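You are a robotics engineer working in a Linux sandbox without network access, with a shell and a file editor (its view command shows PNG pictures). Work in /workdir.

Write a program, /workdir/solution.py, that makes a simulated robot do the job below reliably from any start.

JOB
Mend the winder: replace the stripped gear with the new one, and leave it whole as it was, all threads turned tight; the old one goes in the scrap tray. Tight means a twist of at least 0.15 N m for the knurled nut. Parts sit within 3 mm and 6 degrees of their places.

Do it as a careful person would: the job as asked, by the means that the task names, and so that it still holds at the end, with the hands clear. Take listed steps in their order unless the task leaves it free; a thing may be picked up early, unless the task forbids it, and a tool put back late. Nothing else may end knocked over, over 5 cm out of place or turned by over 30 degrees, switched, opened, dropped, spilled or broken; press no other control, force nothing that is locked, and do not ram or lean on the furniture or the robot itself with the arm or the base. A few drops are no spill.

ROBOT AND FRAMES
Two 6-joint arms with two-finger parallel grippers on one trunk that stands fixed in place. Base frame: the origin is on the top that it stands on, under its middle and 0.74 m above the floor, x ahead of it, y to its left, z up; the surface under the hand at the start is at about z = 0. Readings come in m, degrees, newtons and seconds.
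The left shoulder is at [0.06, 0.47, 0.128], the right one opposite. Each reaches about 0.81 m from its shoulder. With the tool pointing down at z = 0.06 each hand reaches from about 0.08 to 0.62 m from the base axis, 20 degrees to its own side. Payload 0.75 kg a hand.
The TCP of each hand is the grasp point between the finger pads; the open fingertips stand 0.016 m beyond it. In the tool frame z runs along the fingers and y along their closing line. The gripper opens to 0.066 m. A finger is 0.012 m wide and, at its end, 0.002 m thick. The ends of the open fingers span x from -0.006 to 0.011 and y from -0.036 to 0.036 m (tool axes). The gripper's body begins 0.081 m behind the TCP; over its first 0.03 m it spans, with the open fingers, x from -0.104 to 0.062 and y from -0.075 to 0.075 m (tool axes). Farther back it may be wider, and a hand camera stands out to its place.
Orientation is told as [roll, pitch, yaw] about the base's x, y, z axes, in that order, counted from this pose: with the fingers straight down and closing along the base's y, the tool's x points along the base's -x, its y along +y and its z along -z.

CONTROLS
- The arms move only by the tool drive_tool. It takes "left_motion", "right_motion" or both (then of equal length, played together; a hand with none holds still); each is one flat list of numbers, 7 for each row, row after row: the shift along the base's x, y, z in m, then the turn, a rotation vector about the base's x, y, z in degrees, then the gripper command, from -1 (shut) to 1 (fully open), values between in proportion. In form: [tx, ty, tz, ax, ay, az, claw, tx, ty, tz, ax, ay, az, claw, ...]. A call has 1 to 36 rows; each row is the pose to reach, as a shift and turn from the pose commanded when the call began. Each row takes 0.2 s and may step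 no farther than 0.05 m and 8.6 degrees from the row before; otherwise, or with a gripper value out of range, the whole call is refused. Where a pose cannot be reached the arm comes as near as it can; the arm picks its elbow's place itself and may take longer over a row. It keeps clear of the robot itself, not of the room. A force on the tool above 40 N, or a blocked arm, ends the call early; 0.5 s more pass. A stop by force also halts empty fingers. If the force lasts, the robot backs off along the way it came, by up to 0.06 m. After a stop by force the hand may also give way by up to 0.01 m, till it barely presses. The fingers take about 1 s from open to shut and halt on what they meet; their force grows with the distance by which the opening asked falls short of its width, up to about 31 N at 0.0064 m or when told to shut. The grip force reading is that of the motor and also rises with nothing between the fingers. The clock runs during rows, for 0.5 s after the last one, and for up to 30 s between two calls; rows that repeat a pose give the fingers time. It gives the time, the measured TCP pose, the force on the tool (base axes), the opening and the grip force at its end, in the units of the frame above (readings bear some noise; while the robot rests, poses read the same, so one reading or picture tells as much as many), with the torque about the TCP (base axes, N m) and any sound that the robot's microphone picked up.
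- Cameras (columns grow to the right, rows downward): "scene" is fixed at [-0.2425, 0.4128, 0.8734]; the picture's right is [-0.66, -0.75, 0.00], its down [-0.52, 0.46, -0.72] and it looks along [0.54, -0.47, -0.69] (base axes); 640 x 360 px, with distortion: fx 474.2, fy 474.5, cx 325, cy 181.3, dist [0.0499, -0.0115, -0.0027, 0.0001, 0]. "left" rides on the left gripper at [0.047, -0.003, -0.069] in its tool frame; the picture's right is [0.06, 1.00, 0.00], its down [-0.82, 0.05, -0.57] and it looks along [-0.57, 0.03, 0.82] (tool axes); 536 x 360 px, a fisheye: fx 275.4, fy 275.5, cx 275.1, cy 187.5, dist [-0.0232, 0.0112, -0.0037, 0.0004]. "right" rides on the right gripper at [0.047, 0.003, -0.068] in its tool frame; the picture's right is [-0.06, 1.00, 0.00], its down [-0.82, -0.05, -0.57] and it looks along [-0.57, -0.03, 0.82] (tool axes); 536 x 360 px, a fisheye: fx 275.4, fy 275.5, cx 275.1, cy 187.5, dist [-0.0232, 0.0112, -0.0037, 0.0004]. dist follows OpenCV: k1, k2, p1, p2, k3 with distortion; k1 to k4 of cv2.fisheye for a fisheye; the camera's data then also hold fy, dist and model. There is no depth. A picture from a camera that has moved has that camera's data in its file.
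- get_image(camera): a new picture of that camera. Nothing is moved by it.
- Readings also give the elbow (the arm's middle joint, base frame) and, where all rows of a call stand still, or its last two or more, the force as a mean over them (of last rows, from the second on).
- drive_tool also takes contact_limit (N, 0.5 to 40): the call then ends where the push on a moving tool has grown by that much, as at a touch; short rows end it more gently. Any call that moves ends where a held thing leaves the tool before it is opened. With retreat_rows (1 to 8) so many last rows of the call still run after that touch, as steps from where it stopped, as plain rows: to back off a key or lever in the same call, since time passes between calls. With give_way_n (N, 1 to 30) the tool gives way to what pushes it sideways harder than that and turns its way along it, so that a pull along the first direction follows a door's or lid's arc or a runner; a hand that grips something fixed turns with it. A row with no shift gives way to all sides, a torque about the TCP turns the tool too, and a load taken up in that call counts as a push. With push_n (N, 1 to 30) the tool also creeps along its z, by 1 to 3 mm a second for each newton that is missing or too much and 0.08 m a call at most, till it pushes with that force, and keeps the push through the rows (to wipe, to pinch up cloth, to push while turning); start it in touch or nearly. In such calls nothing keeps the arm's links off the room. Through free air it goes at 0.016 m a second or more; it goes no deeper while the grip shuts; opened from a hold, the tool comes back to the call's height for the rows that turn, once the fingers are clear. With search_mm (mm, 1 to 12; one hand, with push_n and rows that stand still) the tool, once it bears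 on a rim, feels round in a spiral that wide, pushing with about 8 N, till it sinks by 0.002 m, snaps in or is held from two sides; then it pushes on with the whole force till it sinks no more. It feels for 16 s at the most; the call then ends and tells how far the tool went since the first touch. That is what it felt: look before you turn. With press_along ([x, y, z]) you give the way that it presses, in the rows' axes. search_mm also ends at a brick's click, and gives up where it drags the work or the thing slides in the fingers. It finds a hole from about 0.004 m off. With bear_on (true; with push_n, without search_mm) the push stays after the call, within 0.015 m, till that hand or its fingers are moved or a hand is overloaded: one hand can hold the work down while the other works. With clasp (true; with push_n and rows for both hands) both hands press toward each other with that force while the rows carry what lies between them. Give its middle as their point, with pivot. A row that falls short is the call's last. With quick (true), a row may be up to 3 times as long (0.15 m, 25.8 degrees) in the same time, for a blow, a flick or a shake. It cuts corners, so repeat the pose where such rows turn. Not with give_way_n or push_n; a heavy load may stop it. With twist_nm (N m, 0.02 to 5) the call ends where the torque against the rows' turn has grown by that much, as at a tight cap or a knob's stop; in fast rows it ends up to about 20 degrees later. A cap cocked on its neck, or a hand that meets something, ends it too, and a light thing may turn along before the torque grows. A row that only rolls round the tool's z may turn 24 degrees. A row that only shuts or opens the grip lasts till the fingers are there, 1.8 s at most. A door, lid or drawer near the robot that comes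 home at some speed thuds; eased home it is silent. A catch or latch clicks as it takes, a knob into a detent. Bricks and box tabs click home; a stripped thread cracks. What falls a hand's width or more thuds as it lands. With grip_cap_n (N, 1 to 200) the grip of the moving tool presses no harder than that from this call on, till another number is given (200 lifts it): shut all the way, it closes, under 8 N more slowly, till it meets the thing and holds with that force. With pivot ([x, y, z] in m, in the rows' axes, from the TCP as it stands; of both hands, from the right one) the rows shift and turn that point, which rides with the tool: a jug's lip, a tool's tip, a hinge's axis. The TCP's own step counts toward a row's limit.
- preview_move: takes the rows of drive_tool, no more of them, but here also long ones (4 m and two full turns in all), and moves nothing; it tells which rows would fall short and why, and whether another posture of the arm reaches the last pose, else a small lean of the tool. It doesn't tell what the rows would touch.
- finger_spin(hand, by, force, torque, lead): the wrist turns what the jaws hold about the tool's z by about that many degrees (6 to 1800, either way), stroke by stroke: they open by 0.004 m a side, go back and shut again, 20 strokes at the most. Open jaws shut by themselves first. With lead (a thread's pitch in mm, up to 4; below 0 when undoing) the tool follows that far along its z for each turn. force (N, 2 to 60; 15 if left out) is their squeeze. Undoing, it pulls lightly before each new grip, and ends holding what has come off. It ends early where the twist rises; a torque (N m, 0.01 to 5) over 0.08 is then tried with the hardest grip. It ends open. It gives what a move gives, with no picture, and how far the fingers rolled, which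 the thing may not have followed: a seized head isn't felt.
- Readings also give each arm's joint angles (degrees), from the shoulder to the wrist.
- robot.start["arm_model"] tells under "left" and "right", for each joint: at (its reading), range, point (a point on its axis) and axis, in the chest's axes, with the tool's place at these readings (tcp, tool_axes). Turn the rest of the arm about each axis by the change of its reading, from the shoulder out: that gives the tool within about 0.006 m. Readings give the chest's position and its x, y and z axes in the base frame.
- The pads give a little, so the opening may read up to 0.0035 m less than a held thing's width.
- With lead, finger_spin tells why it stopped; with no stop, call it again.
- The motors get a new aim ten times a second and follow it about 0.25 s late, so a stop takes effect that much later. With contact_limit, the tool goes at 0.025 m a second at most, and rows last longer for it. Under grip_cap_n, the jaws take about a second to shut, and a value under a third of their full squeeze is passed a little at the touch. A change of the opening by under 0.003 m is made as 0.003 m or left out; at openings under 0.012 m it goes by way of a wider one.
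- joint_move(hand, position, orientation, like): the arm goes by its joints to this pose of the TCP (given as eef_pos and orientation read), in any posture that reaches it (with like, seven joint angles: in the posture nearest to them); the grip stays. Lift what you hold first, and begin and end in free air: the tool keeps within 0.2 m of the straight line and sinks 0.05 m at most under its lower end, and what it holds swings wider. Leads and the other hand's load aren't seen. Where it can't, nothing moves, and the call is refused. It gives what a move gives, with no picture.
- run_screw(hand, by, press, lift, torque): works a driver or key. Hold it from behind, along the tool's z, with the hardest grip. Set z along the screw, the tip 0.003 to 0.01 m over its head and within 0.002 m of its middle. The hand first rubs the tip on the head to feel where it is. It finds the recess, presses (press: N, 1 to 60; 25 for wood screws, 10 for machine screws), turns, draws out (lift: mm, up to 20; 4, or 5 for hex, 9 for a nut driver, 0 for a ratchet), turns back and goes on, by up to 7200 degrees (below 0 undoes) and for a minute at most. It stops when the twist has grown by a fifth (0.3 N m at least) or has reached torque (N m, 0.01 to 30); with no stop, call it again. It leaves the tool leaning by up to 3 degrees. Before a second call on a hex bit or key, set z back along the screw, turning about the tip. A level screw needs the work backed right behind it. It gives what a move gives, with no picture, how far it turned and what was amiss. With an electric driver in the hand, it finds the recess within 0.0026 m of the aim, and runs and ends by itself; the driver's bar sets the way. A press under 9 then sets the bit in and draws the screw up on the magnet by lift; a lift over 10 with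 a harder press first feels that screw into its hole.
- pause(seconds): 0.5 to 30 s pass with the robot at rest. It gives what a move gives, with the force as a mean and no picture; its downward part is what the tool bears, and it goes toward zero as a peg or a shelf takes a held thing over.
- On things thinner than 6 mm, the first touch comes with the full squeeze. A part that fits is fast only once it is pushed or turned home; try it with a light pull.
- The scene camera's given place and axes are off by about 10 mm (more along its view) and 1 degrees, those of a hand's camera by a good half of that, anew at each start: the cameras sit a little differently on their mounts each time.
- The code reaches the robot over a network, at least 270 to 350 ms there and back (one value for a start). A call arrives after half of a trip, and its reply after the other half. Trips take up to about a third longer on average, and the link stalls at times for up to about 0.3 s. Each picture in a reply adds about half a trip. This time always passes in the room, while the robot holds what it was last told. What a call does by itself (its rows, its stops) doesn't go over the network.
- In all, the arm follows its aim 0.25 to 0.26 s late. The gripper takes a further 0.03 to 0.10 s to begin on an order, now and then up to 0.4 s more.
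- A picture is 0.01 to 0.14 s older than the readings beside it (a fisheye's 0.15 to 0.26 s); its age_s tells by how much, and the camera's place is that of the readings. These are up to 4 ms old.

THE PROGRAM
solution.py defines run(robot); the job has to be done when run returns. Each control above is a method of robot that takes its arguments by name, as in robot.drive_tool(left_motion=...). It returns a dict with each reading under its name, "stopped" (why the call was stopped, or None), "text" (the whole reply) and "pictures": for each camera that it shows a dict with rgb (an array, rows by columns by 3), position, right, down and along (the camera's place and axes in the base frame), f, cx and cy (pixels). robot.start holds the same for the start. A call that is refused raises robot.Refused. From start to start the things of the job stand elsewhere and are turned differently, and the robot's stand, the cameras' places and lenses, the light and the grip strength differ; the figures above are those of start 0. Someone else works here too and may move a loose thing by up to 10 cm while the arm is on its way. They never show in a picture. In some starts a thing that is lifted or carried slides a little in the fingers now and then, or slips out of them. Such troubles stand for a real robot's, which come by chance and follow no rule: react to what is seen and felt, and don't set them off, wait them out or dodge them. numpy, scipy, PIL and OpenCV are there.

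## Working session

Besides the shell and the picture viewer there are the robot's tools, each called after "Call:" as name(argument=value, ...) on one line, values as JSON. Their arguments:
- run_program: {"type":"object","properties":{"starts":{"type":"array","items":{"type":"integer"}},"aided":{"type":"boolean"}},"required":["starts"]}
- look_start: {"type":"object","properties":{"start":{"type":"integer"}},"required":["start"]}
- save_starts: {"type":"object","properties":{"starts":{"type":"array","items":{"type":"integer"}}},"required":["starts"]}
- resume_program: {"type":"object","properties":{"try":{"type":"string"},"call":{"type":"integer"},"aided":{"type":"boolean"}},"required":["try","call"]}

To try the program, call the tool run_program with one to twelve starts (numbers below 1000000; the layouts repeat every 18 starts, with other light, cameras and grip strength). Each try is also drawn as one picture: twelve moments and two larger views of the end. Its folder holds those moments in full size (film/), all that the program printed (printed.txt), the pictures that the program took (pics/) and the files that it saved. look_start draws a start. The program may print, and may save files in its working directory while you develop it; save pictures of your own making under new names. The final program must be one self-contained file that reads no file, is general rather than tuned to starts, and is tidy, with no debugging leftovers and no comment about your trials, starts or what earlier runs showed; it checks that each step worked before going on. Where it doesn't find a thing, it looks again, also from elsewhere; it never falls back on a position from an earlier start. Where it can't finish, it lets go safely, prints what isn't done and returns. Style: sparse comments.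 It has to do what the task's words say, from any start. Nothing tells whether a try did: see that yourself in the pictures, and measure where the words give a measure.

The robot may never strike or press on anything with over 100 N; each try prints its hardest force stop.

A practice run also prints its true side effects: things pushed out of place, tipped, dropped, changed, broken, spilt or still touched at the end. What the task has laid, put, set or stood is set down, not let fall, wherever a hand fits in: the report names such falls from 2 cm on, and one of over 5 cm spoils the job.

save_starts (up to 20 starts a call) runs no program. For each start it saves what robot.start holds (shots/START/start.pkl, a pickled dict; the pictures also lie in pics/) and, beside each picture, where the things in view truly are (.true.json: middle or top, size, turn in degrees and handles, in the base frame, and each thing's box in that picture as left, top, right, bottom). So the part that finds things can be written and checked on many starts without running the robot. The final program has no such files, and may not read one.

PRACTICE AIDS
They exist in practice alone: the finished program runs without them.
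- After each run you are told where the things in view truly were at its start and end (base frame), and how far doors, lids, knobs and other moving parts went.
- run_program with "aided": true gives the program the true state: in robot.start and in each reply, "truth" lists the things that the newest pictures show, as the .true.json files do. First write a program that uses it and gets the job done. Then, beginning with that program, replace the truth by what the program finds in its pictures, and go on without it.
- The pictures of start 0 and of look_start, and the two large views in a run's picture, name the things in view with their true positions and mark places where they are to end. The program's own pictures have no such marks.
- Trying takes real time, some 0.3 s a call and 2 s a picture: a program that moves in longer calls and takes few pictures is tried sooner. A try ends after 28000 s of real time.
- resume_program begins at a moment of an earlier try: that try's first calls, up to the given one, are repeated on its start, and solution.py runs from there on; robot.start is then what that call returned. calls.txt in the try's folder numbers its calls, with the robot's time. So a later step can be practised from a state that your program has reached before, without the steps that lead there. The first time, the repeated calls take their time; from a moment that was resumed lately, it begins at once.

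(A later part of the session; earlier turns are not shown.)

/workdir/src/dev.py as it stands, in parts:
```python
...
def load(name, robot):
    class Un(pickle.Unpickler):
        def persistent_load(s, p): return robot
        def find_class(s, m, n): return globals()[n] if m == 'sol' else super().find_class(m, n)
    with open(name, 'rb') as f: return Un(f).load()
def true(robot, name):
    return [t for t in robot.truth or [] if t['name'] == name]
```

```bash
cd /workdir && cat src/e_world.py src/dev.py src/exp1.py src/run1.py
```

```text
# ---------------------------------------------------------------- what is where

TIP = pose((0, 0, 0.014))


class World:
    """Keeps the arms' joint errors and the parts' poses in step with the hand cameras' pictures."""

    def __init__(self, robot):
        self.robot = robot
        self.arms = self.left, self.right = Arm(robot, "left"), Arm(robot, "right")
        self.parts = make_parts()
        self.winder = self.parts["winder"]
        for part in self.parts.values():
            if part is not self.winder:
                part.place(self.winder, part.home, FIXED)
        # Covariance of the left and right joint errors and of the winder's x, y and yaw.
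        one = np.r_[np.array([1.5, 1.5, 1.5, 2.5, 3, 2.5]) * DEG, 0.7 * MM, 0.7 * MM, 0.5 * DEG, 0.5 * DEG]
        self.doubt = np.diag(np.r_[one, one, 0.02, 0.02, 4 * DEG] ** 2)

    def where(self, thing):
        if thing is None:
            return np.eye(4)
        return thing.hand if isinstance(thing, Arm) else self.where(thing.parent) @ thing.T

    def hand_over(self, part, parent, loose):
        part.place(parent, inv(self.where(parent)) @ self.where(part), loose)

    def scene(self):
        return [(self.where(part), part.solids) for part in self.parts.values()]

    def picture(self, arm):
        view = View(self.robot.get_image(camera=arm.side)["pictures"][arm.side], arm.white)
        hide_fingers(view, arm.mount, arm.gap)
        if arm.white is None:
            view.white = arm.white = view.table_tone(arm.hand @ arm.mount, self.scene())
        return view

    def align(self, arm, view, span=8):
        """A first guess of the joint errors: the camera's turn that best lays the colours over each other."""
        cam = arm.hand @ arm.mount
        rays = view.rays(np.mgrid[-40:view.width + 40:5, -40:view.height + 40:5].reshape(2, -1).T.astype(float))
        colour = cast(cam, rays, self.scene())[1]
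        rays, colour = rays[colour != TABLE], colour[colour != TABLE]
        odds = np.stack([np.exp(-0.5 * np.minimum(view.misfit(c), 20)) for c in range(STEEL)], -1)
        odds = cv2.GaussianBlur(odds / odds.sum(-1, keepdims=True) * view.free[..., None], (0, 0), 2.5)
        weight = 1 / np.sqrt(np.bincount(colour)[colour])

        def score(v):
            uv = view.project(rays @ turn(v))
            ok = view.sees(uv) & (colour < STEEL)
            x, y = np.round(uv[ok]).astype(int).T
            return odds[y, x, colour[ok]] @ weight[ok]

        best = max(np.mgrid[-span:span + 1:2, -span:span + 1:2, -6:7:6].reshape(3, -1).T * DEG, key=score)
        best = max(best + np.mgrid[-1:1.1:0.5, -1:1.1:0.5, -3:4:3].reshape(3, -1).T * DEG, key=score)
        return arm.solve(cam @ pose(R=turn(best)) @ inv(arm.mount), arm.q + arm.bias) - arm.q - arm.bias

    def look(self, arm, parts=None, view=None, wide=False):
        """Fit the scene to a picture. Returns the share of each part's edges that were found."""
        view = view or self.picture(arm)
        everything = list(self.parts.values())
        wanted = [everything.index(part) for part in parts or everything]
        own = slice(0, 6) if arm is self.left else slice(10, 16)
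        drift = 0.08 * DEG + np.minimum(0.012 * np.abs(arm.q - arm.seen_at)[:3].sum(), 0.5 * DEG)
        doubt = self.doubt.copy()
        doubt[own, own] += np.eye(6) * drift ** 2
        doubt[20:, 20:] += np.diag([0.2 * MM, 0.2 * MM, 0.1 * DEG]) ** 2
        loose = [everything[i] for i in wanted if everything[i].slack.any()]
        spreads = np.concatenate([np.zeros(23)] + [part.slack[part.slack > 0] for part in loose])
        prior = np.diag(spreads ** 2)
        prior[:23, :23] = doubt
        information = np.linalg.inv(prior)
        kept = [(a.bias, a.mount) for a in self.arms], [part.T for part in everything]

        def put(x):
            for a, (bias, mount), y in zip(self.arms, kept[0], (x[:10], x[10:20])):
                a.bias = bias + y[:6]
                a.mount = nudged(TIP, np.r_[y[6:8], 0, y[8:10], 0]) @ inv(TIP) @ mount
            self.winder.T = nudged(kept[1][0], np.r_[x[20:22], 0, 0, 0, x[22]])
            k = 23
            for part in loose:
                d, free = np.zeros(6), part.slack > 0
                d[free], k = x[k:k + free.sum()], k + free.sum()
                part.T = nudged(kept[1][everything.index(part)], d)
            return arm.hand @ arm.mount, [self.where(part) for part in everything]

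        x = np.zeros(len(prior))
        if wide:
            x[own] = self.align(arm, view)
        for reach in (10, 8, 6, 4, 2.5, 2.5) if wide else (8, 5, 3, 2.5):
            edges = Edges(view, put(x)[0], self.scene(), wanted, reach)
            x, H = robust_step(lambda y: edges.offsets(view, *put(y)), x, information, 0.25 * reach, edges.found)
        good = edges.found & (np.abs(edges.offsets(view, *put(x))) < 1)
        self.doubt, arm.seen_at = np.linalg.inv(H)[:23, :23], arm.q
        self.sight = view, edges, x
        return {part.name: (int(good[edges.owner == i].sum()), int((edges.owner == i).sum()))
                for i, part in enumerate(everything) if (edges.owner == i).any()}


# ---------------------------------------------------------------- DEV ONLY
import pickle, os, time
np.set_printoptions(linewidth=200, suppress=True, precision=2)
U = np.array([MM] * 3 + [DEG] * 3)
class Spy:
    def __init__(s, robot):
        s.r = robot; s.start = robot.start; s.Refused = robot.Refused; s.n = 0; s.log = []; s.truth = robot.start.get('truth'); s.clock = 0
    def __getattr__(s, name):
        f = getattr(s.r, name)
        def call(**k):
            s.n += 1
            r = f(**k)
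            s.truth = r.get('truth', s.truth); s.clock = r.get('clock', s.clock)
            s.log.append((s.n, name, k, r))
            if r.get('stopped'): print('   [%d] STOPPED' % s.n, r['stopped'])
            if name in ('finger_spin',) or 'search_mm' in k or 'push_n' in k or 'sound' in r or 'heard' in r['text']:
                print('   [%d]' % s.n, name, {a: b for a, b in k.items() if 'motion' not in a}, [l for l in r['text'].split('\n') if not l.startswith(('left', 'right', 'chest'))])
            return r
        return call
def draw_sight(w, name):
    view, e, x = w.sight; sc = 2
    im = cv2.resize(view.rgb.astype(np.uint8)[..., ::-1], None, fx=sc, fy=sc, interpolation=cv2.INTER_CUBIC).copy()
    cs, _ = cv2.findContours(cv2.resize(view.free, None, fx=sc, fy=sc), cv2.RETR_LIST, cv2.CHAIN_APPROX_SIMPLE); cv2.drawContours(im, cs, -1, (160, 80, 0))
    for p, a, o in zip(e.uv, e.aim, e.found):
        cv2.circle(im, tuple(np.round((p + .5) * sc - .5).astype(int)), 1, (255, 0, 255) if not o else (0, 255, 0) if norm(a - p) < 1 else (0, 0, 255), -1)
    cv2.imwrite(name, im, [cv2.IMWRITE_JPEG_QUALITY, 90])
class Keep(pickle.Pickler):
    def reducer_override(s, o):
        if isinstance(o, View): return (int, ())
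        return NotImplemented
    def persistent_id(s, o): return 'robot' if isinstance(o, Spy) else None
def register():
    import sys, types
    m = sys.modules.setdefault('sol', types.ModuleType('sol'))
    for n, c in list(globals().items()):
        if isinstance(c, type) and c.__module__ in ('<run_path>', '__main__', 'sol'):
            c.__module__ = 'sol'; setattr(m, n, c)
def save(obj, name):
    register()
    with open(name, 'wb') as f: Keep(f).dump(obj)
def load(name, robot):
    class Un(pickle.Unpickler):
        def persistent_load(s, p): return robot
        def find_class(s, m, n): return globals()[n] if m == 'sol' else super().find_class(m, n)
    with open(name, 'rb') as f: return Un(f).load()
def true(robot, name):
    return [t for t in robot.truth or [] if t['name'] == name]
def show(a, tag=''):
    print('  %s t=%.0f n=%d hand %s yaw %.1f tilt %.1f F %s gap %.1f sq %.0f lead %s' % (tag, a.robot.clock, a.robot.n, a.hand[:3, 3] / MM, hand_yaw(a.hand) / DEG, tilt_of(a.hand) / DEG, a.force, a.gap / MM, a.squeeze, a.lead / DEG))
def look(w, a, **k):
    T = a.hand
    r = w.look(a, **k)
    print('look n=%d' % a.robot.n, gap_between(a.hand, T) / U, 'W', w.winder.T[:2, 3] / MM, '%.1f' % (yaw_of(w.winder.T) / DEG), r)
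    draw_sight(w, 's%03d.jpg' % a.robot.n); w.sight = None; save(w, 'c%03d.pkl' % a.robot.n)
def tr(robot, *names):
    for n in names:
        for t in true(robot, n): print('    true', n, t['centre'], t['yaw'], t['tilt'], t['foot_top_z'])
def at(w, x, y, z, yaw): return hand_pose(apply(w.winder.T, np.array([x, y, z]) * MM), yaw_of(w.winder.T) + yaw * DEG)
def settle(a, T, **k):
    for _ in range(4):
        e = gap_between(T, a.hand) / U; print('    miss', e, 'lead', a.lead / DEG)
        if norm(e[:3] * [1, 1, .5]) < 0.6 and norm(e[3:]) < 0.7: break
        a.move(T, pace=0.012)
def run(robot):
    robot = Spy(robot); w = World(robot); a = w.right; P = w.parts
    t = true(robot, 'yarn winder')[0]; w.winder.T = flat(*t['centre'][:2], 0, t['yaw'] * DEG)
    try:
        a.travel(at(w, 10, 0, 210, 180), 0.24); show(a)
        a.mount = find_mount(View(robot.get_image(camera='right')['pictures']['right']), a.mount, a.gap)
        look(w, a, wide=True)
        a.move(at(w, 41, 0, 178, 180)); show(a); look(w, a)
        a.move(at(w, 41, 0, 140, 180), opening=0.05); show(a); look(w, a)
        settle(a, at(w, 41, 0, 125, 180)); look(w, a); settle(a, at(w, 41, 0, 125, 180))
        a.jaws(0); show(a, 'shut'); look(w, a)
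        w.hand_over(P['cone'], a, slack(1, 1, 1.5, 0))
        for z in (130, 136, 142, 150, 160, 170):
            a.move(at(w, 41, 0, z, 180), pace=0.004); show(a, 'pull %d' % z)
        look(w, a); tr(robot, 'winding cone', 'yarn winder'); print(gap_between(P['cone'].T, pose(R=TOOL_DOWN)) / U)
        a.move(at(w, 41, 0, 200, 180)); look(w, a); tr(robot, 'winding cone', 'yarn winder')
        spot = hand_pose((0.40, -0.24, 0.069 + 0.02), 40 * DEG)
        a.travel(spot, 0.2); show(a); look(w, a); tr(robot, 'winding cone')
        for dz in (10, 16, 22, 28):
            a.move(shifted(spot, -UP * dz * MM), pace=0.005); show(a, 'down')
        a.jaws(0.066); w.hand_over(P['cone'], None, slack(2, 0, 0, 0)); show(a)
        a.move(shifted(spot, UP * 0.04)); look(w, a); tr(robot, 'winding cone')
        for T in (at(w, 41, 0, 130, 180), at(w, 41, 0, 110, 90), at(w, -30, 0, 130, 180)):
            a.travel(T, 0.15); look(w, a)
        a.move(at(w, -55, 0, 105, 180), opening=0.045); look(w, a)
        settle(a, at(w, -55, 0, 83, 180)); look(w, a); settle(a, at(w, -55, 0, 83, 180))
        a.jaws(0); show(a, 'shut'); look(w, a)
        w.hand_over(P['crank'], a, slack(1, 1, 1.5, 2))
        for z in (88, 94, 100, 108, 116, 124):
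            a.move(at(w, -55, 0, z, 180), pace=0.004); show(a, 'pull %d' % z)
        look(w, a); tr(robot, 'winder crank', 'yarn winder', 'crank gear')
        a.move(at(w, -55, 0, 150, 180)); look(w, a); tr(robot, 'winder crank')
        spot = hand_pose((0.37, -0.13, 0.019 + 0.02), 40 * DEG)
        a.travel(spot, 0.15); show(a); look(w, a); tr(robot, 'winder crank')
        for dz in (10, 16, 22, 28):
            a.move(shifted(spot, -UP * dz * MM), pace=0.005); show(a, 'down')
        a.jaws(0.05); w.hand_over(P['crank'], None, slack(2, 2, 10, 4)); show(a); robot.pause(seconds=1)
        a.move(shifted(spot, UP * 0.05)); look(w, a); tr(robot, 'winder crank')
        for T in (at(w, -55, 0, 110, 180), at(w, -55, 0, 100, 90)):
            a.travel(T, 0.15); look(w, a)
        save(w, 'end.pkl')
    finally:
        save(robot.log, 'log.pkl')
```

View /workdir/start0/pics/000_scene.png

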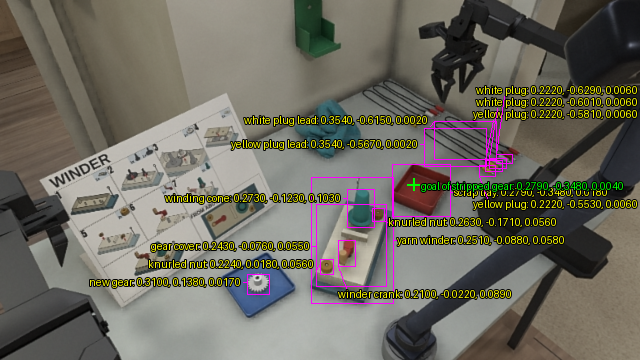

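```bash
cd /workdir && ls runs/008_start10 runs/008_start10/pics && cat runs/008_start10/printed.txt | cut -c1-250 && cat runs/008_start10/calls.txt | cut -c1-120 | head -60; cat tmp/mont.py tmp/crop.py
```

```text
runs/008_start10:
c003.pkl
c005.pkl
c007.pkl
c012.pkl
c018.pkl
c025.pkl
c027.pkl
c029.pkl
c036.pkl
c038.pkl
c040.pkl
calls.txt
film
film.png
log.pkl
pics
printed.txt
s003.jpg
s005.jpg
s007.jpg
s012.jpg
s018.jpg
s025.jpg
s027.jpg
s029.jpg
s036.jpg
s038.jpg
s040.jpg
solution.py

runs/008_start10/pics:
000_left.json
000_left.png
000_right.json
000_right.png
000_scene.json
000_scene.png
002_right.json
002_right.png
003_right.json
003_right.png
006_right.json
006_right.png
008_right.json
008_right.png
014_right.json
014_right.png
021_right.json
021_right.png
030_right.json
030_right.png
032_right.json
032_right.png
035_right.json
035_right.png
043_right.json
043_right.png
046_right.json
046_right.png
048_right.json
048_right.png
   t=4 n=1 hand [219.79 -76.2  210.11] yaw 80.3 tilt 0.1 F [1.5 0.5 0.4] gap 66.1 sq 0 lead [ 0.25 -0.66  0.5  -0.25 -0.15 -0.28]
look n=3 [ -5.08 -12.25   4.15  -2.33   2.64  -1.41] W [213.7  -62.74] -98.3 {'winder': (5, 7), 'cover': (78, 82), 'cone nut': (38, 47), 'crank nut': (63, 64), 'crank': (121, 145), 'cone': (107, 159)}
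   t=6 n=4 hand [ 208.92 -103.95  172.19] yaw 81.4 tilt 0.9 F [1.2 2.5 1. ] gap 66.1 sq 0 lead [ 0.57 -0.62  0.5  -0.42 -0.15 -0.25]
look n=5 [-2.18 -2.81 -0.42  0.35  0.11 -0.97] W [211.6  -64.74] -99.0 {'winder': (13, 15), 'cover': (191, 196), 'cone nut': (41, 49), 'crank nut': (64, 64), 'crank': (100, 146), 'cone': (138, 227)}
   t=9 n=6 hand [ 205.41 -105.21  139.1 ] yaw 80.7 tilt 0.2 F [-0.6  0.7  1.2] gap 50.0 sq 0 lead [ 0.37  0.66  0.5  -0.34 -0.15  0.2 ]
look n=7 [-0.45  0.05 -0.4   0.    0.03 -0.09] W [211.48 -64.73] -99.1 {'winder': (8, 8), 'cover': (157, 161), 'cone nut': (45, 54), 'crank nut': (61, 63), 'crank': (69, 125), 'cone': (128, 211)}
    miss [  0.03  -0.05 -13.7   -0.22  -0.14   0.24] lead [ 0.37  0.66  0.5  -0.34 -0.15  0.2 ]
    miss [-0.   -0.13 -1.44 -0.1   0.08 -0.17] lead [ 0.35  0.79  0.61 -0.3  -0.27 -0.14]
    miss [ 0.83 -0.26  1.14  0.   -0.29  0.14] lead [ 0.38  0.67  0.55 -0.14 -0.2   0.24]
    miss [ 0.43 -0.66 -1.23  0.02 -0.19  0.05] lead [ 0.37 -0.69 -0.16 -0.33 -0.21 -0.28]
look n=12 [ 0.17  0.22 -0.16  0.    0.01 -0.01] W [211.48 -64.61] -99.1 {'winder': (7, 7), 'cover': (139, 143), 'cone nut': (47, 54), 'crank nut': (55, 57), 'crank': (47, 101), 'cone': (125, 210)}
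    miss [ 0.68 -1.13 -3.15 -0.43 -0.08 -0.22] lead [ 0.32 -0.39  0.75 -0.56 -0.39 -0.01]
    miss [-1.46  1.17 -0.34 -0.21  0.11 -0.  ] lead [-0.    0.88  0.46 -0.54 -0.13  0.52]
    miss [-1.43  1.72  0.66  0.58 -0.19  0.35] lead [ 0.52  0.65 -0.32 -0.53 -0.41  0.43]
    miss [ 2.02 -0.73 -1.99 -0.34 -0.23 -0.15] lead [ 0.38 -0.35  0.54 -0.2  -0.22 -0.17]
  shut t=20 n=17 hand [ 205.29 -106.51  125.7 ] yaw 80.6 tilt 0.1 F [1.  1.6 4. ] gap 33.3 sq 33 lead [-0.09  0.85  0.36 -0.3  -0.32  0.1 ]
look n=18 [-0.23  0.17  0.12  0.01 -0.04 -0.04] W [211.45 -64.65] -99.1 {'winder': (9, 11), 'cover': (95, 106), 'cone nut': (45, 55), 'crank nut': (46, 49), 'crank': (38, 95), 'cone': (75, 140)}
   [19] drive_tool {} ['clock: 21.8', 'heard: pop']
  pull 130 t=22 n=19 hand [ 205.2  -106.15  131.95] yaw 80.8 tilt 0.2 F [-0.7 -0.2 -1.3] gap 33.3 sq 33 lead [ 0.34 -0.5  -0.28 -0.32 -0.41 -0.26]
  pull 136 t=23 n=20 hand [ 205.17 -106.07  138.66] yaw 81.0 tilt 0.0 F [ 0.7  0.2 -0.6] gap 33.3 sq 33 lead [ 0.43 -0.33 -0.36 -0.32 -0.26 -0.11]
  pull 142 t=24 n=21 hand [ 205.13 -105.39  142.56] yaw 81.1 tilt 0.1 F [ 0.4 -0.1 -1.5] gap 33.3 sq 33 lead [ 0.52 -0.26 -0.48 -0.41  0.07  0.58]
  pull 150 t=26 n=22 hand [ 205.3  -105.77  151.46] yaw 80.5 tilt 0.2 F [ 0.1 -0.4 -2.3] gap 33.3 sq 34 lead [ 0.58 -0.57 -0.28 -0.37 -0.27  0.28]
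  pull 160 t=27 n=23 hand [ 203.12 -103.8   162.06] yaw 80.8 tilt 0.3 F [ 0.2 -0.8 -1.4] gap 33.3 sq 34 lead [ 0.35 -0.73  0.05 -0.07 -0.41 -0.52]
  pull 170 t=28 n=24 hand [ 205.76 -104.56  172.47] yaw 80.9 tilt 0.3 F [ 0.1 -0.7 -1.5] gap 33.3 sq 33 lead [-0.01 -0.73 -0.01 -0.47 -0.21 -0.25]
look n=25 [ 0.69  0.49  0.51  0.19 -0.1   0.01] W [211.97 -63.91] -99.1 {'winder': (43, 46), 'cover': (87, 89), 'cone nut': (48, 49), 'crank': (9, 39), 'cone': (75, 137)}
    true winding cone [0.217, -0.103, 0.15] -99.0 1 [0.102, 0.198]
    true yarn winder [0.223, -0.065, 0.058] -100.0 0 [0.0, 0.117]
[ -1.43  -0.03  69.99  -0.89  -1.67 179.61]
look n=27 [ 0.12  0.39  0.29  0.08 -0.14  0.06] W [212.36 -63.36] -99.1 {'winder': (31, 33), 'cover': (50, 51), 'cone nut': (47, 50), 'cone': (81, 147)}
    true winding cone [0.218, -0.103, 0.18] -100.0 1 [0.133, 0.228]
    true yarn winder [0.223, -0.065, 0.058] -100.0 0 [0.0, 0.117]
   t=34 n=28 hand [ 401.   -243.39   85.86] yaw 39.0 tilt 0.5 F [ 0.6 -0.1  0.5] gap 33.3 sq 33 lead [-0.25  0.64  0.5  -0.11 -0.15  0.28]
look n=29 [ 4.36 -1.48  4.5   0.55 -0.73 -1.41] W [212.01 -62.27] -99.4 {'winder': (44, 62), 'cone': (80, 151)}
    true winding cone [0.413, -0.243, 0.06] -142.0 1 [0.012, 0.108]
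  down t=36 n=30 hand [ 397.8  -238.54   79.34] yaw 40.6 tilt 0.3 F [0.3 0.  0.3] gap 33.3 sq 33 lead [ 0.05  0.78  0.36 -0.48 -0.24  0.29]
  down t=37 n=31 hand [ 397.48 -238.47   77.02] yaw 40.5 tilt 0.1 F [-1.5  0.3 11.9] gap 33.3 sq 33 lead [-0.59  1.3   0.57 -0.55 -0.74  0.49]
  down t=38 n=32 hand [ 397.5  -238.51   76.68] yaw 40.4 tilt 0.7 F [-5.1 -2.6 23.7] gap 33.3 sq 33 lead [-0.9   2.71  0.49 -0.66 -0.77  0.63]
  down t=40 n=33 hand [ 402.54 -235.37   76.33] yaw 40.1 tilt 2.4 F [-7.  -2.3 35.9] gap 33.6 sq 33 lead [-1.16  4.58  0.88 -0.83 -0.61  0.59]
   t=42 n=34 hand [ 398.97 -244.28   46.18] yaw 39.8 tilt 1.7 F [1.2 0.  0.8] gap 65.5 sq 0 lead [-0.65  0.95  0.01 -0.29 -0.2   0.52]
look n=36 [  1.53  -7.2  -10.56  -0.82   1.65  -2.  ] W [226.09 -66.98] -102.5 {'winder': (106, 154), 'cover': (41, 41), 'cone': (5, 107)}
    true winding cone [0.408, -0.241, 0.047] -144.0 0 [0.0, 0.094]
look n=38 [ 2.43  0.27  4.83  0.85 -0.45 -0.21] W [225.88 -67.66] -102.6 {'winder': (9, 9), 'cover': (222, 227), 'cone nut': (47, 55), 'crank nut': (64, 66), 'crank': (95, 146), 'cone': (3, 3)}
look n=40 [ 0.17  0.62  0.06 -0.69  0.78  0.39] W [226.02 -68.56] -102.2 {'winder': (98, 102), 'cover': (168, 190), 'cone nut': (60, 65), 'crank': (53, 64), 'cone': (21, 107)}
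Traceback (most recent call last):
  File "solution.py", line 821, in run
    a.travel(T, 0.15); look(w, a)
    ~~~~~~~~^^^^^^^^^
  File "solution.py", line 596, in travel
    return self.move(*goals, pace=pace, **options)
           ~~~~~~~~~^^^^^^^^^^^^^^^^^^^^^^^^^^^^^^
  File "solution.py", line 616, in move
    reply = self.run(path[:34] + path[:34][-1:] * (len(path) > 3), **options)
  File "solution.py", line 568, in run
    reply = self.robot.drive_tool(**{self.side + "_motion": [round(float(v), 5) for v in rows]}, **options)
  File "solution.py", line 746, in call
    r = f(**k)
Refused: row 1 steps farther than a row can; nothing moved
1 3.6 s drive_tool
2 3.9 s get_image
3 4.7 s get_image
4 6.4 s drive_tool
5 6.8 s get_image
6 8.6 s drive_tool
7 8.9 s get_image
8 10.5 s drive_tool
9 11.5 s drive_tool
10 12.6 s drive_tool
11 13.6 s drive_tool
12 13.9 s get_image
13 15.3 s drive_tool
14 16.4 s drive_tool
15 17.4 s drive_tool
16 18.5 s drive_tool
17 19.9 s drive_tool
18 20.3 s get_image
19 21.8 s drive_tool
20 23.2 s drive_tool
21 24.2 s drive_tool
22 25.5 s drive_tool
23 27.0 s drive_tool
24 28.4 s drive_tool
25 28.8 s get_image
26 30.1 s drive_tool
27 30.4 s get_image
28 33.6 s drive_tool
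29 33.9 s get_image
30 35.6 s drive_tool
31 36.9 s drive_tool
32 38.5 s drive_tool
33 40.3 s drive_tool
34 41.7 s drive_tool
35 43.2 s drive_tool
36 43.5 s get_image
37 46.4 s drive_tool
38 46.8 s get_image
39 51.1 s drive_tool
40 51.4 s get_image
import sys,cv2,numpy as np
# usage: mont.py out cols scale [rot] files...
out=sys.argv[1];cols=int(sys.argv[2]);sc=float(sys.argv[3]);fs=sys.argv[4:]
rot=False
if fs[0]=='rot': rot=True;fs=fs[1:]
ims=[]
for f in fs:
    im=cv2.imread(f)
    if rot: im=im[::-1,::-1]
    im=cv2.resize(im,None,fx=sc,fy=sc,interpolation=cv2.INTER_CUBIC if sc>1 else cv2.INTER_AREA)
    cv2.putText(im,f.split('/')[-1][:-4],(3,14),0,0.5,(0,255,255),1)
    ims.append(im)
h=max(i.shape[0] for i in ims);w=max(i.shape[1] for i in ims)
ims=[cv2.copyMakeBorder(i,0,h-i.shape[0],0,w-i.shape[1],0) for i in ims]
while len(ims)%cols: ims.append(np.zeros_like(ims[0]))
cv2.imwrite(out,np.vstack([np.hstack(ims[i:i+cols]) for i in range(0,len(ims),cols)]))
import sys,cv2,numpy as np
# crop.py out cols scale file x0 y0 x1 y1 ...
out=sys.argv[1];cols=int(sys.argv[2]);sc=float(sys.argv[3]);a=sys.argv[4:]
ims=[]
for i in range(0,len(a),5):
    im=cv2.imread(a[i]);x0,y0,x1,y1=map(int,a[i+1:i+5])
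    im=cv2.resize(im[y0:y1,x0:x1],None,fx=sc,fy=sc,interpolation=cv2.INTER_CUBIC)
    for x in range((x0+19)//20*20,x1,20): cv2.putText(im,str(x),(int((x-x0+.5)*sc)-8,18),0,0.35,(0,255,255),1);cv2.line(im,(int((x-x0+.5)*sc),0),(int((x-x0+.5)*sc),6),(0,255,255))
    for y in range((y0+19)//20*20,y1,20): cv2.putText(im,str(y),(8,int((y-y0+.5)*sc)+4),0,0.35,(0,255,255),1);cv2.line(im,(0,int((y-y0+.5)*sc)),(6,int((y-y0+.5)*sc)),(0,255,255))
    ims.append(im)
h=max(i.shape[0] for i in ims);w=max(i.shape[1] for i in ims)
ims=[cv2.copyMakeBorder(i,0,h-i.shape[0],0,w-i.shape[1],0) for i in ims]
while len(ims)%cols: ims.append(np.zeros_like(ims[0]))
cv2.imwrite(out,np.vstack([np.hstack(ims[i:i+cols]) for i in range(0,len(ims),cols)]))
```

```bash
cd /workdir && python3 tmp/mont.py tmp/a.png 2 0.7 runs/008_start10/s007.jpg runs/008_start10/s018.jpg runs/008_start10/s027.jpg runs/008_start10/s038.jpg; ls runs/003_start3/pics runs/002_start1/pics
```

```text
runs/002_start1/pics:
000_left.json
000_left.png
000_right.json
000_right.png
000_scene.json
000_scene.png

runs/003_start3/pics:
000_left.json
000_left.png
000_right.json
000_right.png
000_scene.json
000_scene.png
002_left.json
002_left.png
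004_left.json
004_left.png
007_left.json
007_left.png
009_left.json
009_left.png
011_left.json
011_left.png
014_left.json
014_left.png
018_left.json
018_left.png
020_left.json
020_left.png
024_right.json
024_right.png
026_right.json
026_right.png
```

View /workdir/tmp/a.png

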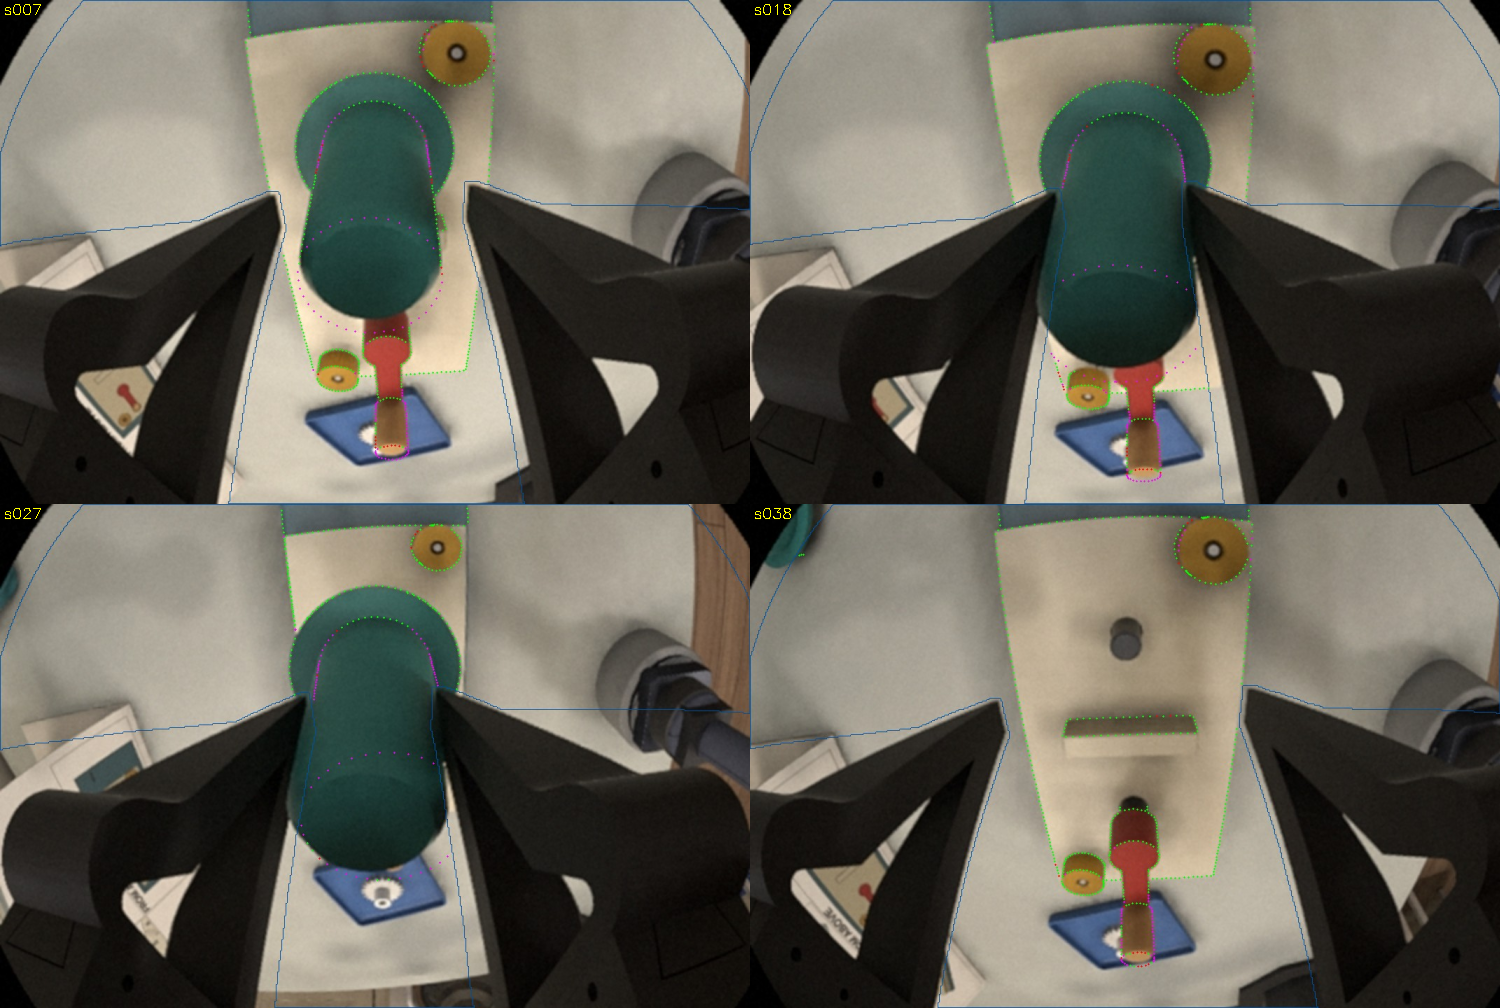

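```bash
cd /workdir && ls shots/10 shots/10/pics; python3 - <<'E'
import json,glob,cv2,numpy as np
ims=[]
for s in range(18):
    things={}
    for f in glob.glob(f'shots/{s}/**/*.true.json',recursive=True)+glob.glob(f'shots/{s+18}/**/*.true.json',recursive=True)*0:
        j=json.load(open(f))
        j=j if isinstance(j,list) else j.get('things',j)
        for t in j: things[(t['name'],tuple(t['centre']))]=t
    im=np.full((400,260,3),255,np.uint8)
    def px(p): return (int(250-p[0]*330-10),int(230-p[1]*330)) if False else (int(20+p[0]*330),int(170-p[1]*330))
    for c in ((0.06,-0.47),(0.06,0.47)):
        cv2.circle(im,px(c),int(0.585*330),(200,200,200)); cv2.circle(im,px(c),int(0.2*330),(200,200,200))
    cv2.circle(im,px((0,0)),17,(0,0,0))
    for t in things.values():
        a=np.radians(t['yaw']);R=np.array([[np.cos(a),-np.sin(a)],[np.sin(a),np.cos(a)]])
        P=np.array([[1,1],[1,-1],[-1,-1],[-1,1]])*np.array(t['size'][:2])/2@R.T+t['centre'][:2]
        col={'yarn winder':(0,0,0),'scrap tray':(0,0,255),'blue spares tray':(255,0,0),'winding cone':(0,150,0),'knurled nut':(0,160,200)}.get(t['name'],(150,150,150))
        cv2.polylines(im,[np.array([px(p) for p in P])],True,col)
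    cv2.putText(im,str(s),(5,15),0,0.5,(0,0,0))
    ims.append(im)
    if s==10:
        for t in things.values(): print(t['name'],t['centre'],t['size'],t['yaw'])
cv2.imwrite('tmp/a.png',np.vstack([np.hstack(ims[i:i+6]) for i in (0,6,12)]))
E
```

```text
shots/10:
pics
start.pkl

shots/10/pics:
000_left.json
000_left.png
000_left.true.json
000_right.json
000_right.png
000_right.true.json
000_scene.json
000_scene.png
000_scene.true.jsonTraceback (most recent call last):
  File "<stdin>", line 8, in <module>
KeyError: 'centre'
```

View /workdir/tmp/a.png

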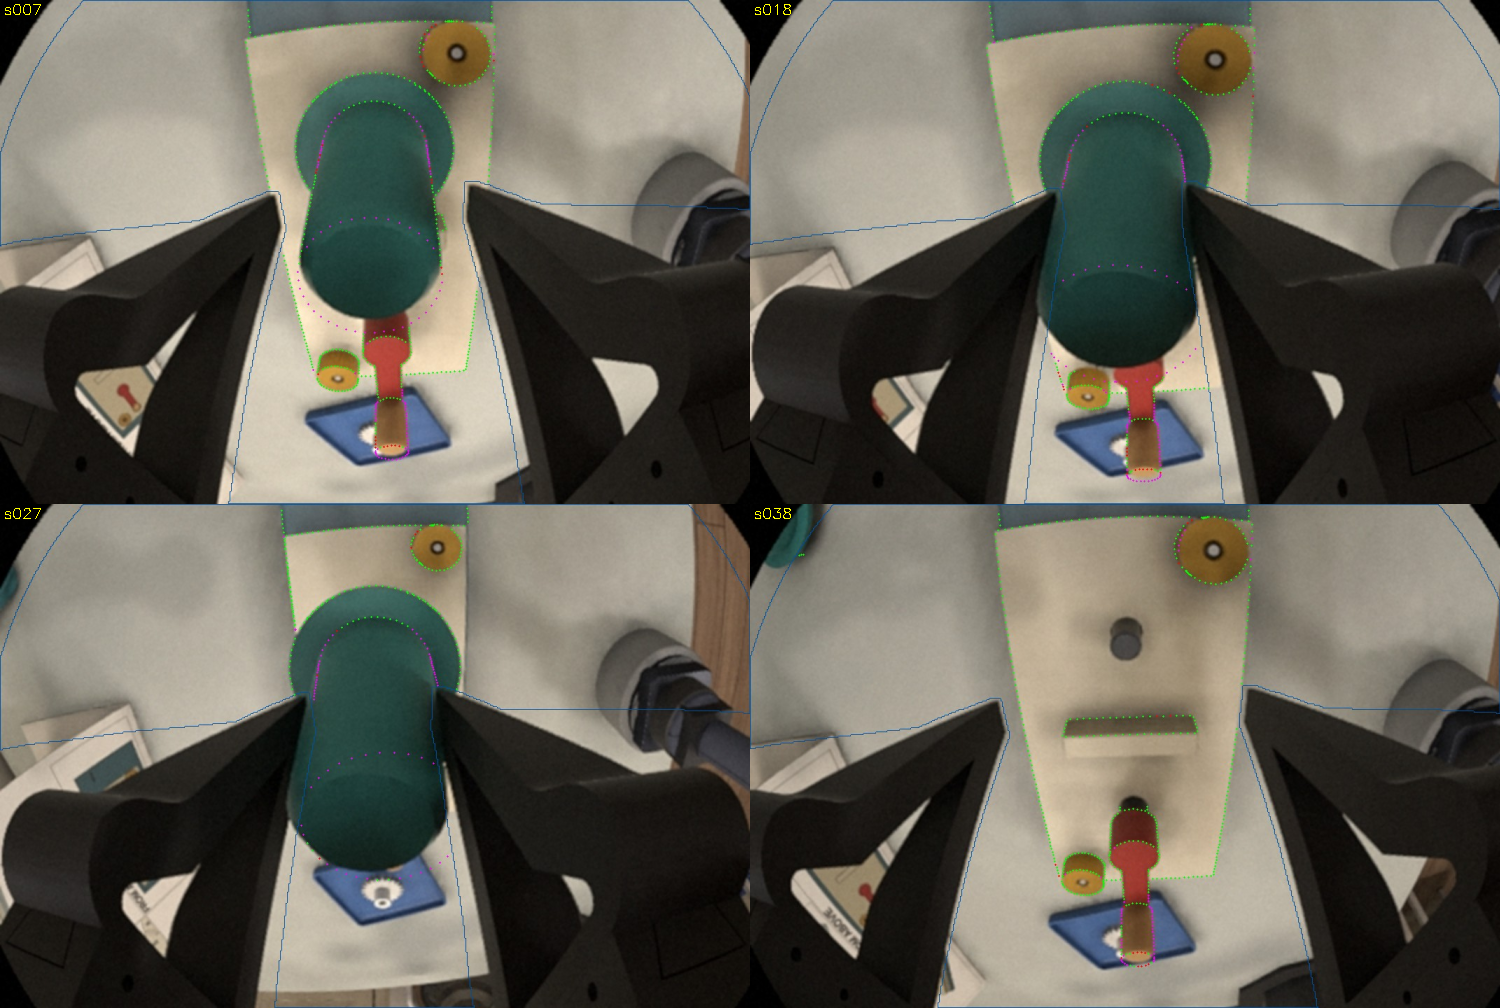

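```bash
cd /workdir && cat > tmp/lay.py <<'E'
import json,glob,cv2,numpy as np
def things_of(s):
    things={}
    for f in glob.glob(f'/workdir/shots/{s}/pics/*.true.json'):
        j=json.load(open(f))
        j=j if isinstance(j,list) else j.get('things',j)
        for t in j:
            if 'centre' in t: things[(t['name'],tuple(t['centre']))]=t
    return list(things.values())
if __name__=='__main__':
  ims=[]
  for s in range(18):
    im=np.full((400,260,3),255,np.uint8)
    def px(p): return (int(20+p[0]*330),int(150-p[1]*330))
    for c in ((0.06,-0.47),(0.06,0.47)):
        cv2.circle(im,px(c),int(0.585*330),(200,200,200)); cv2.circle(im,px(c),int(0.2*330),(200,200,200))
    cv2.circle(im,px((0,0)),17,(0,0,0))
    for t in things_of(s)+things_of(s+18):
        a=np.radians(t['yaw']);R=np.array([[np.cos(a),-np.sin(a)],[np.sin(a),np.cos(a)]])
        P=np.array([[1,1],[1,-1],[-1,-1],[-1,1]])*np.array(t['size'][:2])/2@R.T+t['centre'][:2]
        col={'yarn winder':(0,0,0),'scrap tray':(0,0,255),'blue spares tray':(255,0,0),'winding cone':(0,150,0),'knurled nut':(0,160,200)}.get(t['name'],(150,150,150))
        cv2.polylines(im,[np.array([px(p) for p in P])],True,col)
    cv2.putText(im,str(s),(5,15),0,0.5,(0,0,0))
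    ims.append(im)
    if s==10:
        for t in things_of(s): print(t['name'],t['centre'],t['size'],t['yaw'])
  cv2.imwrite('tmp/a.png',np.vstack([np.hstack(ims[i:i+6]) for i in (0,6,12)]))
E
python3 tmp/lay.py; python3 -c "
import json
for t in json.load(open('shots/10/pics/000_scene.true.json')):
    if 'centre' not in t: print(t)"
```

```text
time_s
thingsTraceback (most recent call last):
  File "/workdir/tmp/lay.py", line 19, in <module>
    a=np.radians(t['yaw']);R=np.array([[np.cos(a),-np.sin(a)],[np.sin(a),np.cos(a)]])
                 ~^^^^^^^
KeyError: 'yaw'
```

View /workdir/tmp/a.png

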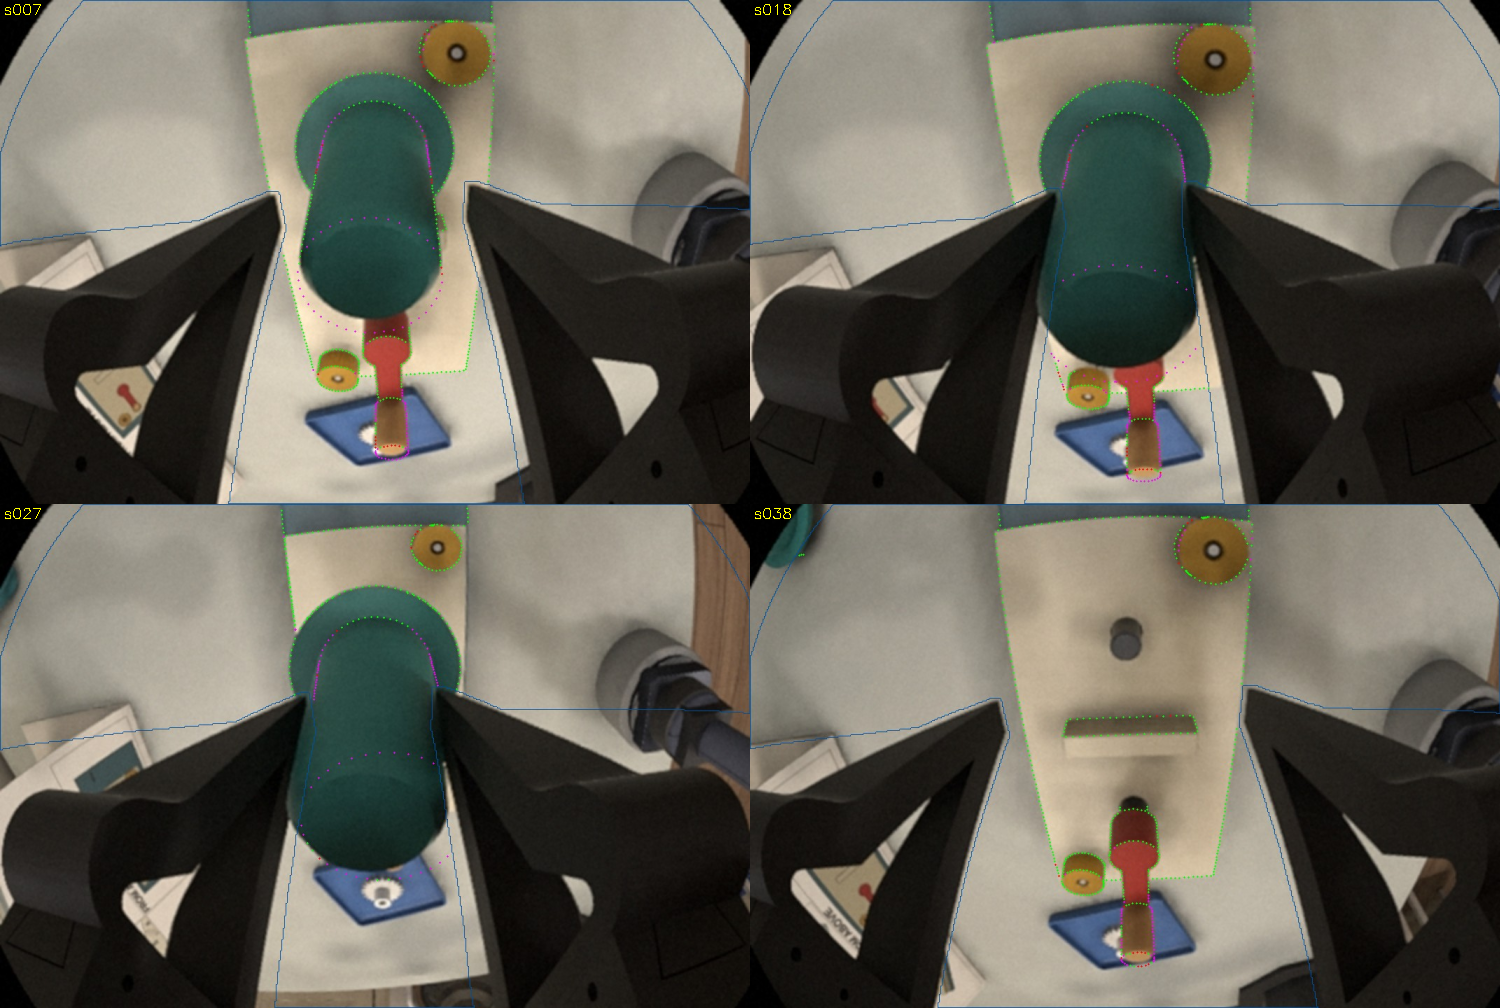

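```bash
cd /workdir && sed -i "s/if 'centre' in t:/if 'centre' in t and 'yaw' in t and 'size' in t:/" tmp/lay.py && python3 tmp/lay.py && cp tmp/a.png tmp/lay.png; python3 -c "
import json
for t in json.load(open('shots/10/pics/000_scene.true.json'))['things']:
    if 'centre' not in t or 'yaw' not in t: print(t)"
```

```text
yarn winder [0.223, -0.065, 0.058] [0.27, 0.12, 0.117] -100.0
crank gear [0.232, -0.01, 0.048] [0.075, 0.075, 0.06] -100.0
new gear [0.284, 0.201, 0.017] [0.047, 0.047, 0.025] -78.0
gear cover [0.225, -0.05, 0.055] [0.21, 0.103, 0.022] -100.0
knurled nut [0.273, 0.033, 0.056] [0.026, 0.026, 0.014] -100.0
knurled nut [0.177, -0.135, 0.056] [0.026, 0.026, 0.014] -100.0
winder crank [0.236, 0.012, 0.089] [0.069, 0.024, 0.051] -100.0
winding cone [0.216, -0.105, 0.103] [0.06, 0.06, 0.094] -100.0
scrap tray [0.288, -0.386, 0.018] [0.13, 0.11, 0.035] -117.0
yellow plug [0.222, -0.553, 0.006] [0.012, 0.012, 0.052] -130.0
yellow plug [0.222, -0.581, 0.006] [0.012, 0.012, 0.052] 109.0
white plug [0.222, -0.601, 0.006] [0.012, 0.012, 0.052] 129.0
white plug [0.222, -0.629, 0.006] [0.012, 0.012, 0.052] 104.0
{'name': 'scrap tray inside', 'top': [0.288, -0.386, 0.004], 'size': [0.122, 0.102], 'yaw': -117.0}
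{'name': 'yellow plug lead', 'centre': [0.354, -0.567, 0.002], 'corners': [[0.451, -0.58, 0.002], [0.45, -0.555, 0.002], [0.246, -0.553, 0.006], [0.246, -0.581, 0.006]], 'top_z': 0.006, 'box': [365, 90, 429, 111]}
{'name': 'white plug lead', 'centre': [0.354, -0.615, 0.002], 'corners': [[0.451, -0.628, 0.002], [0.45, -0.603, 0.002], [0.246, -0.601, 0.006], [0.246, -0.629, 0.006]], 'top_z': 0.006, 'box': [372, 83, 434, 103]}
```

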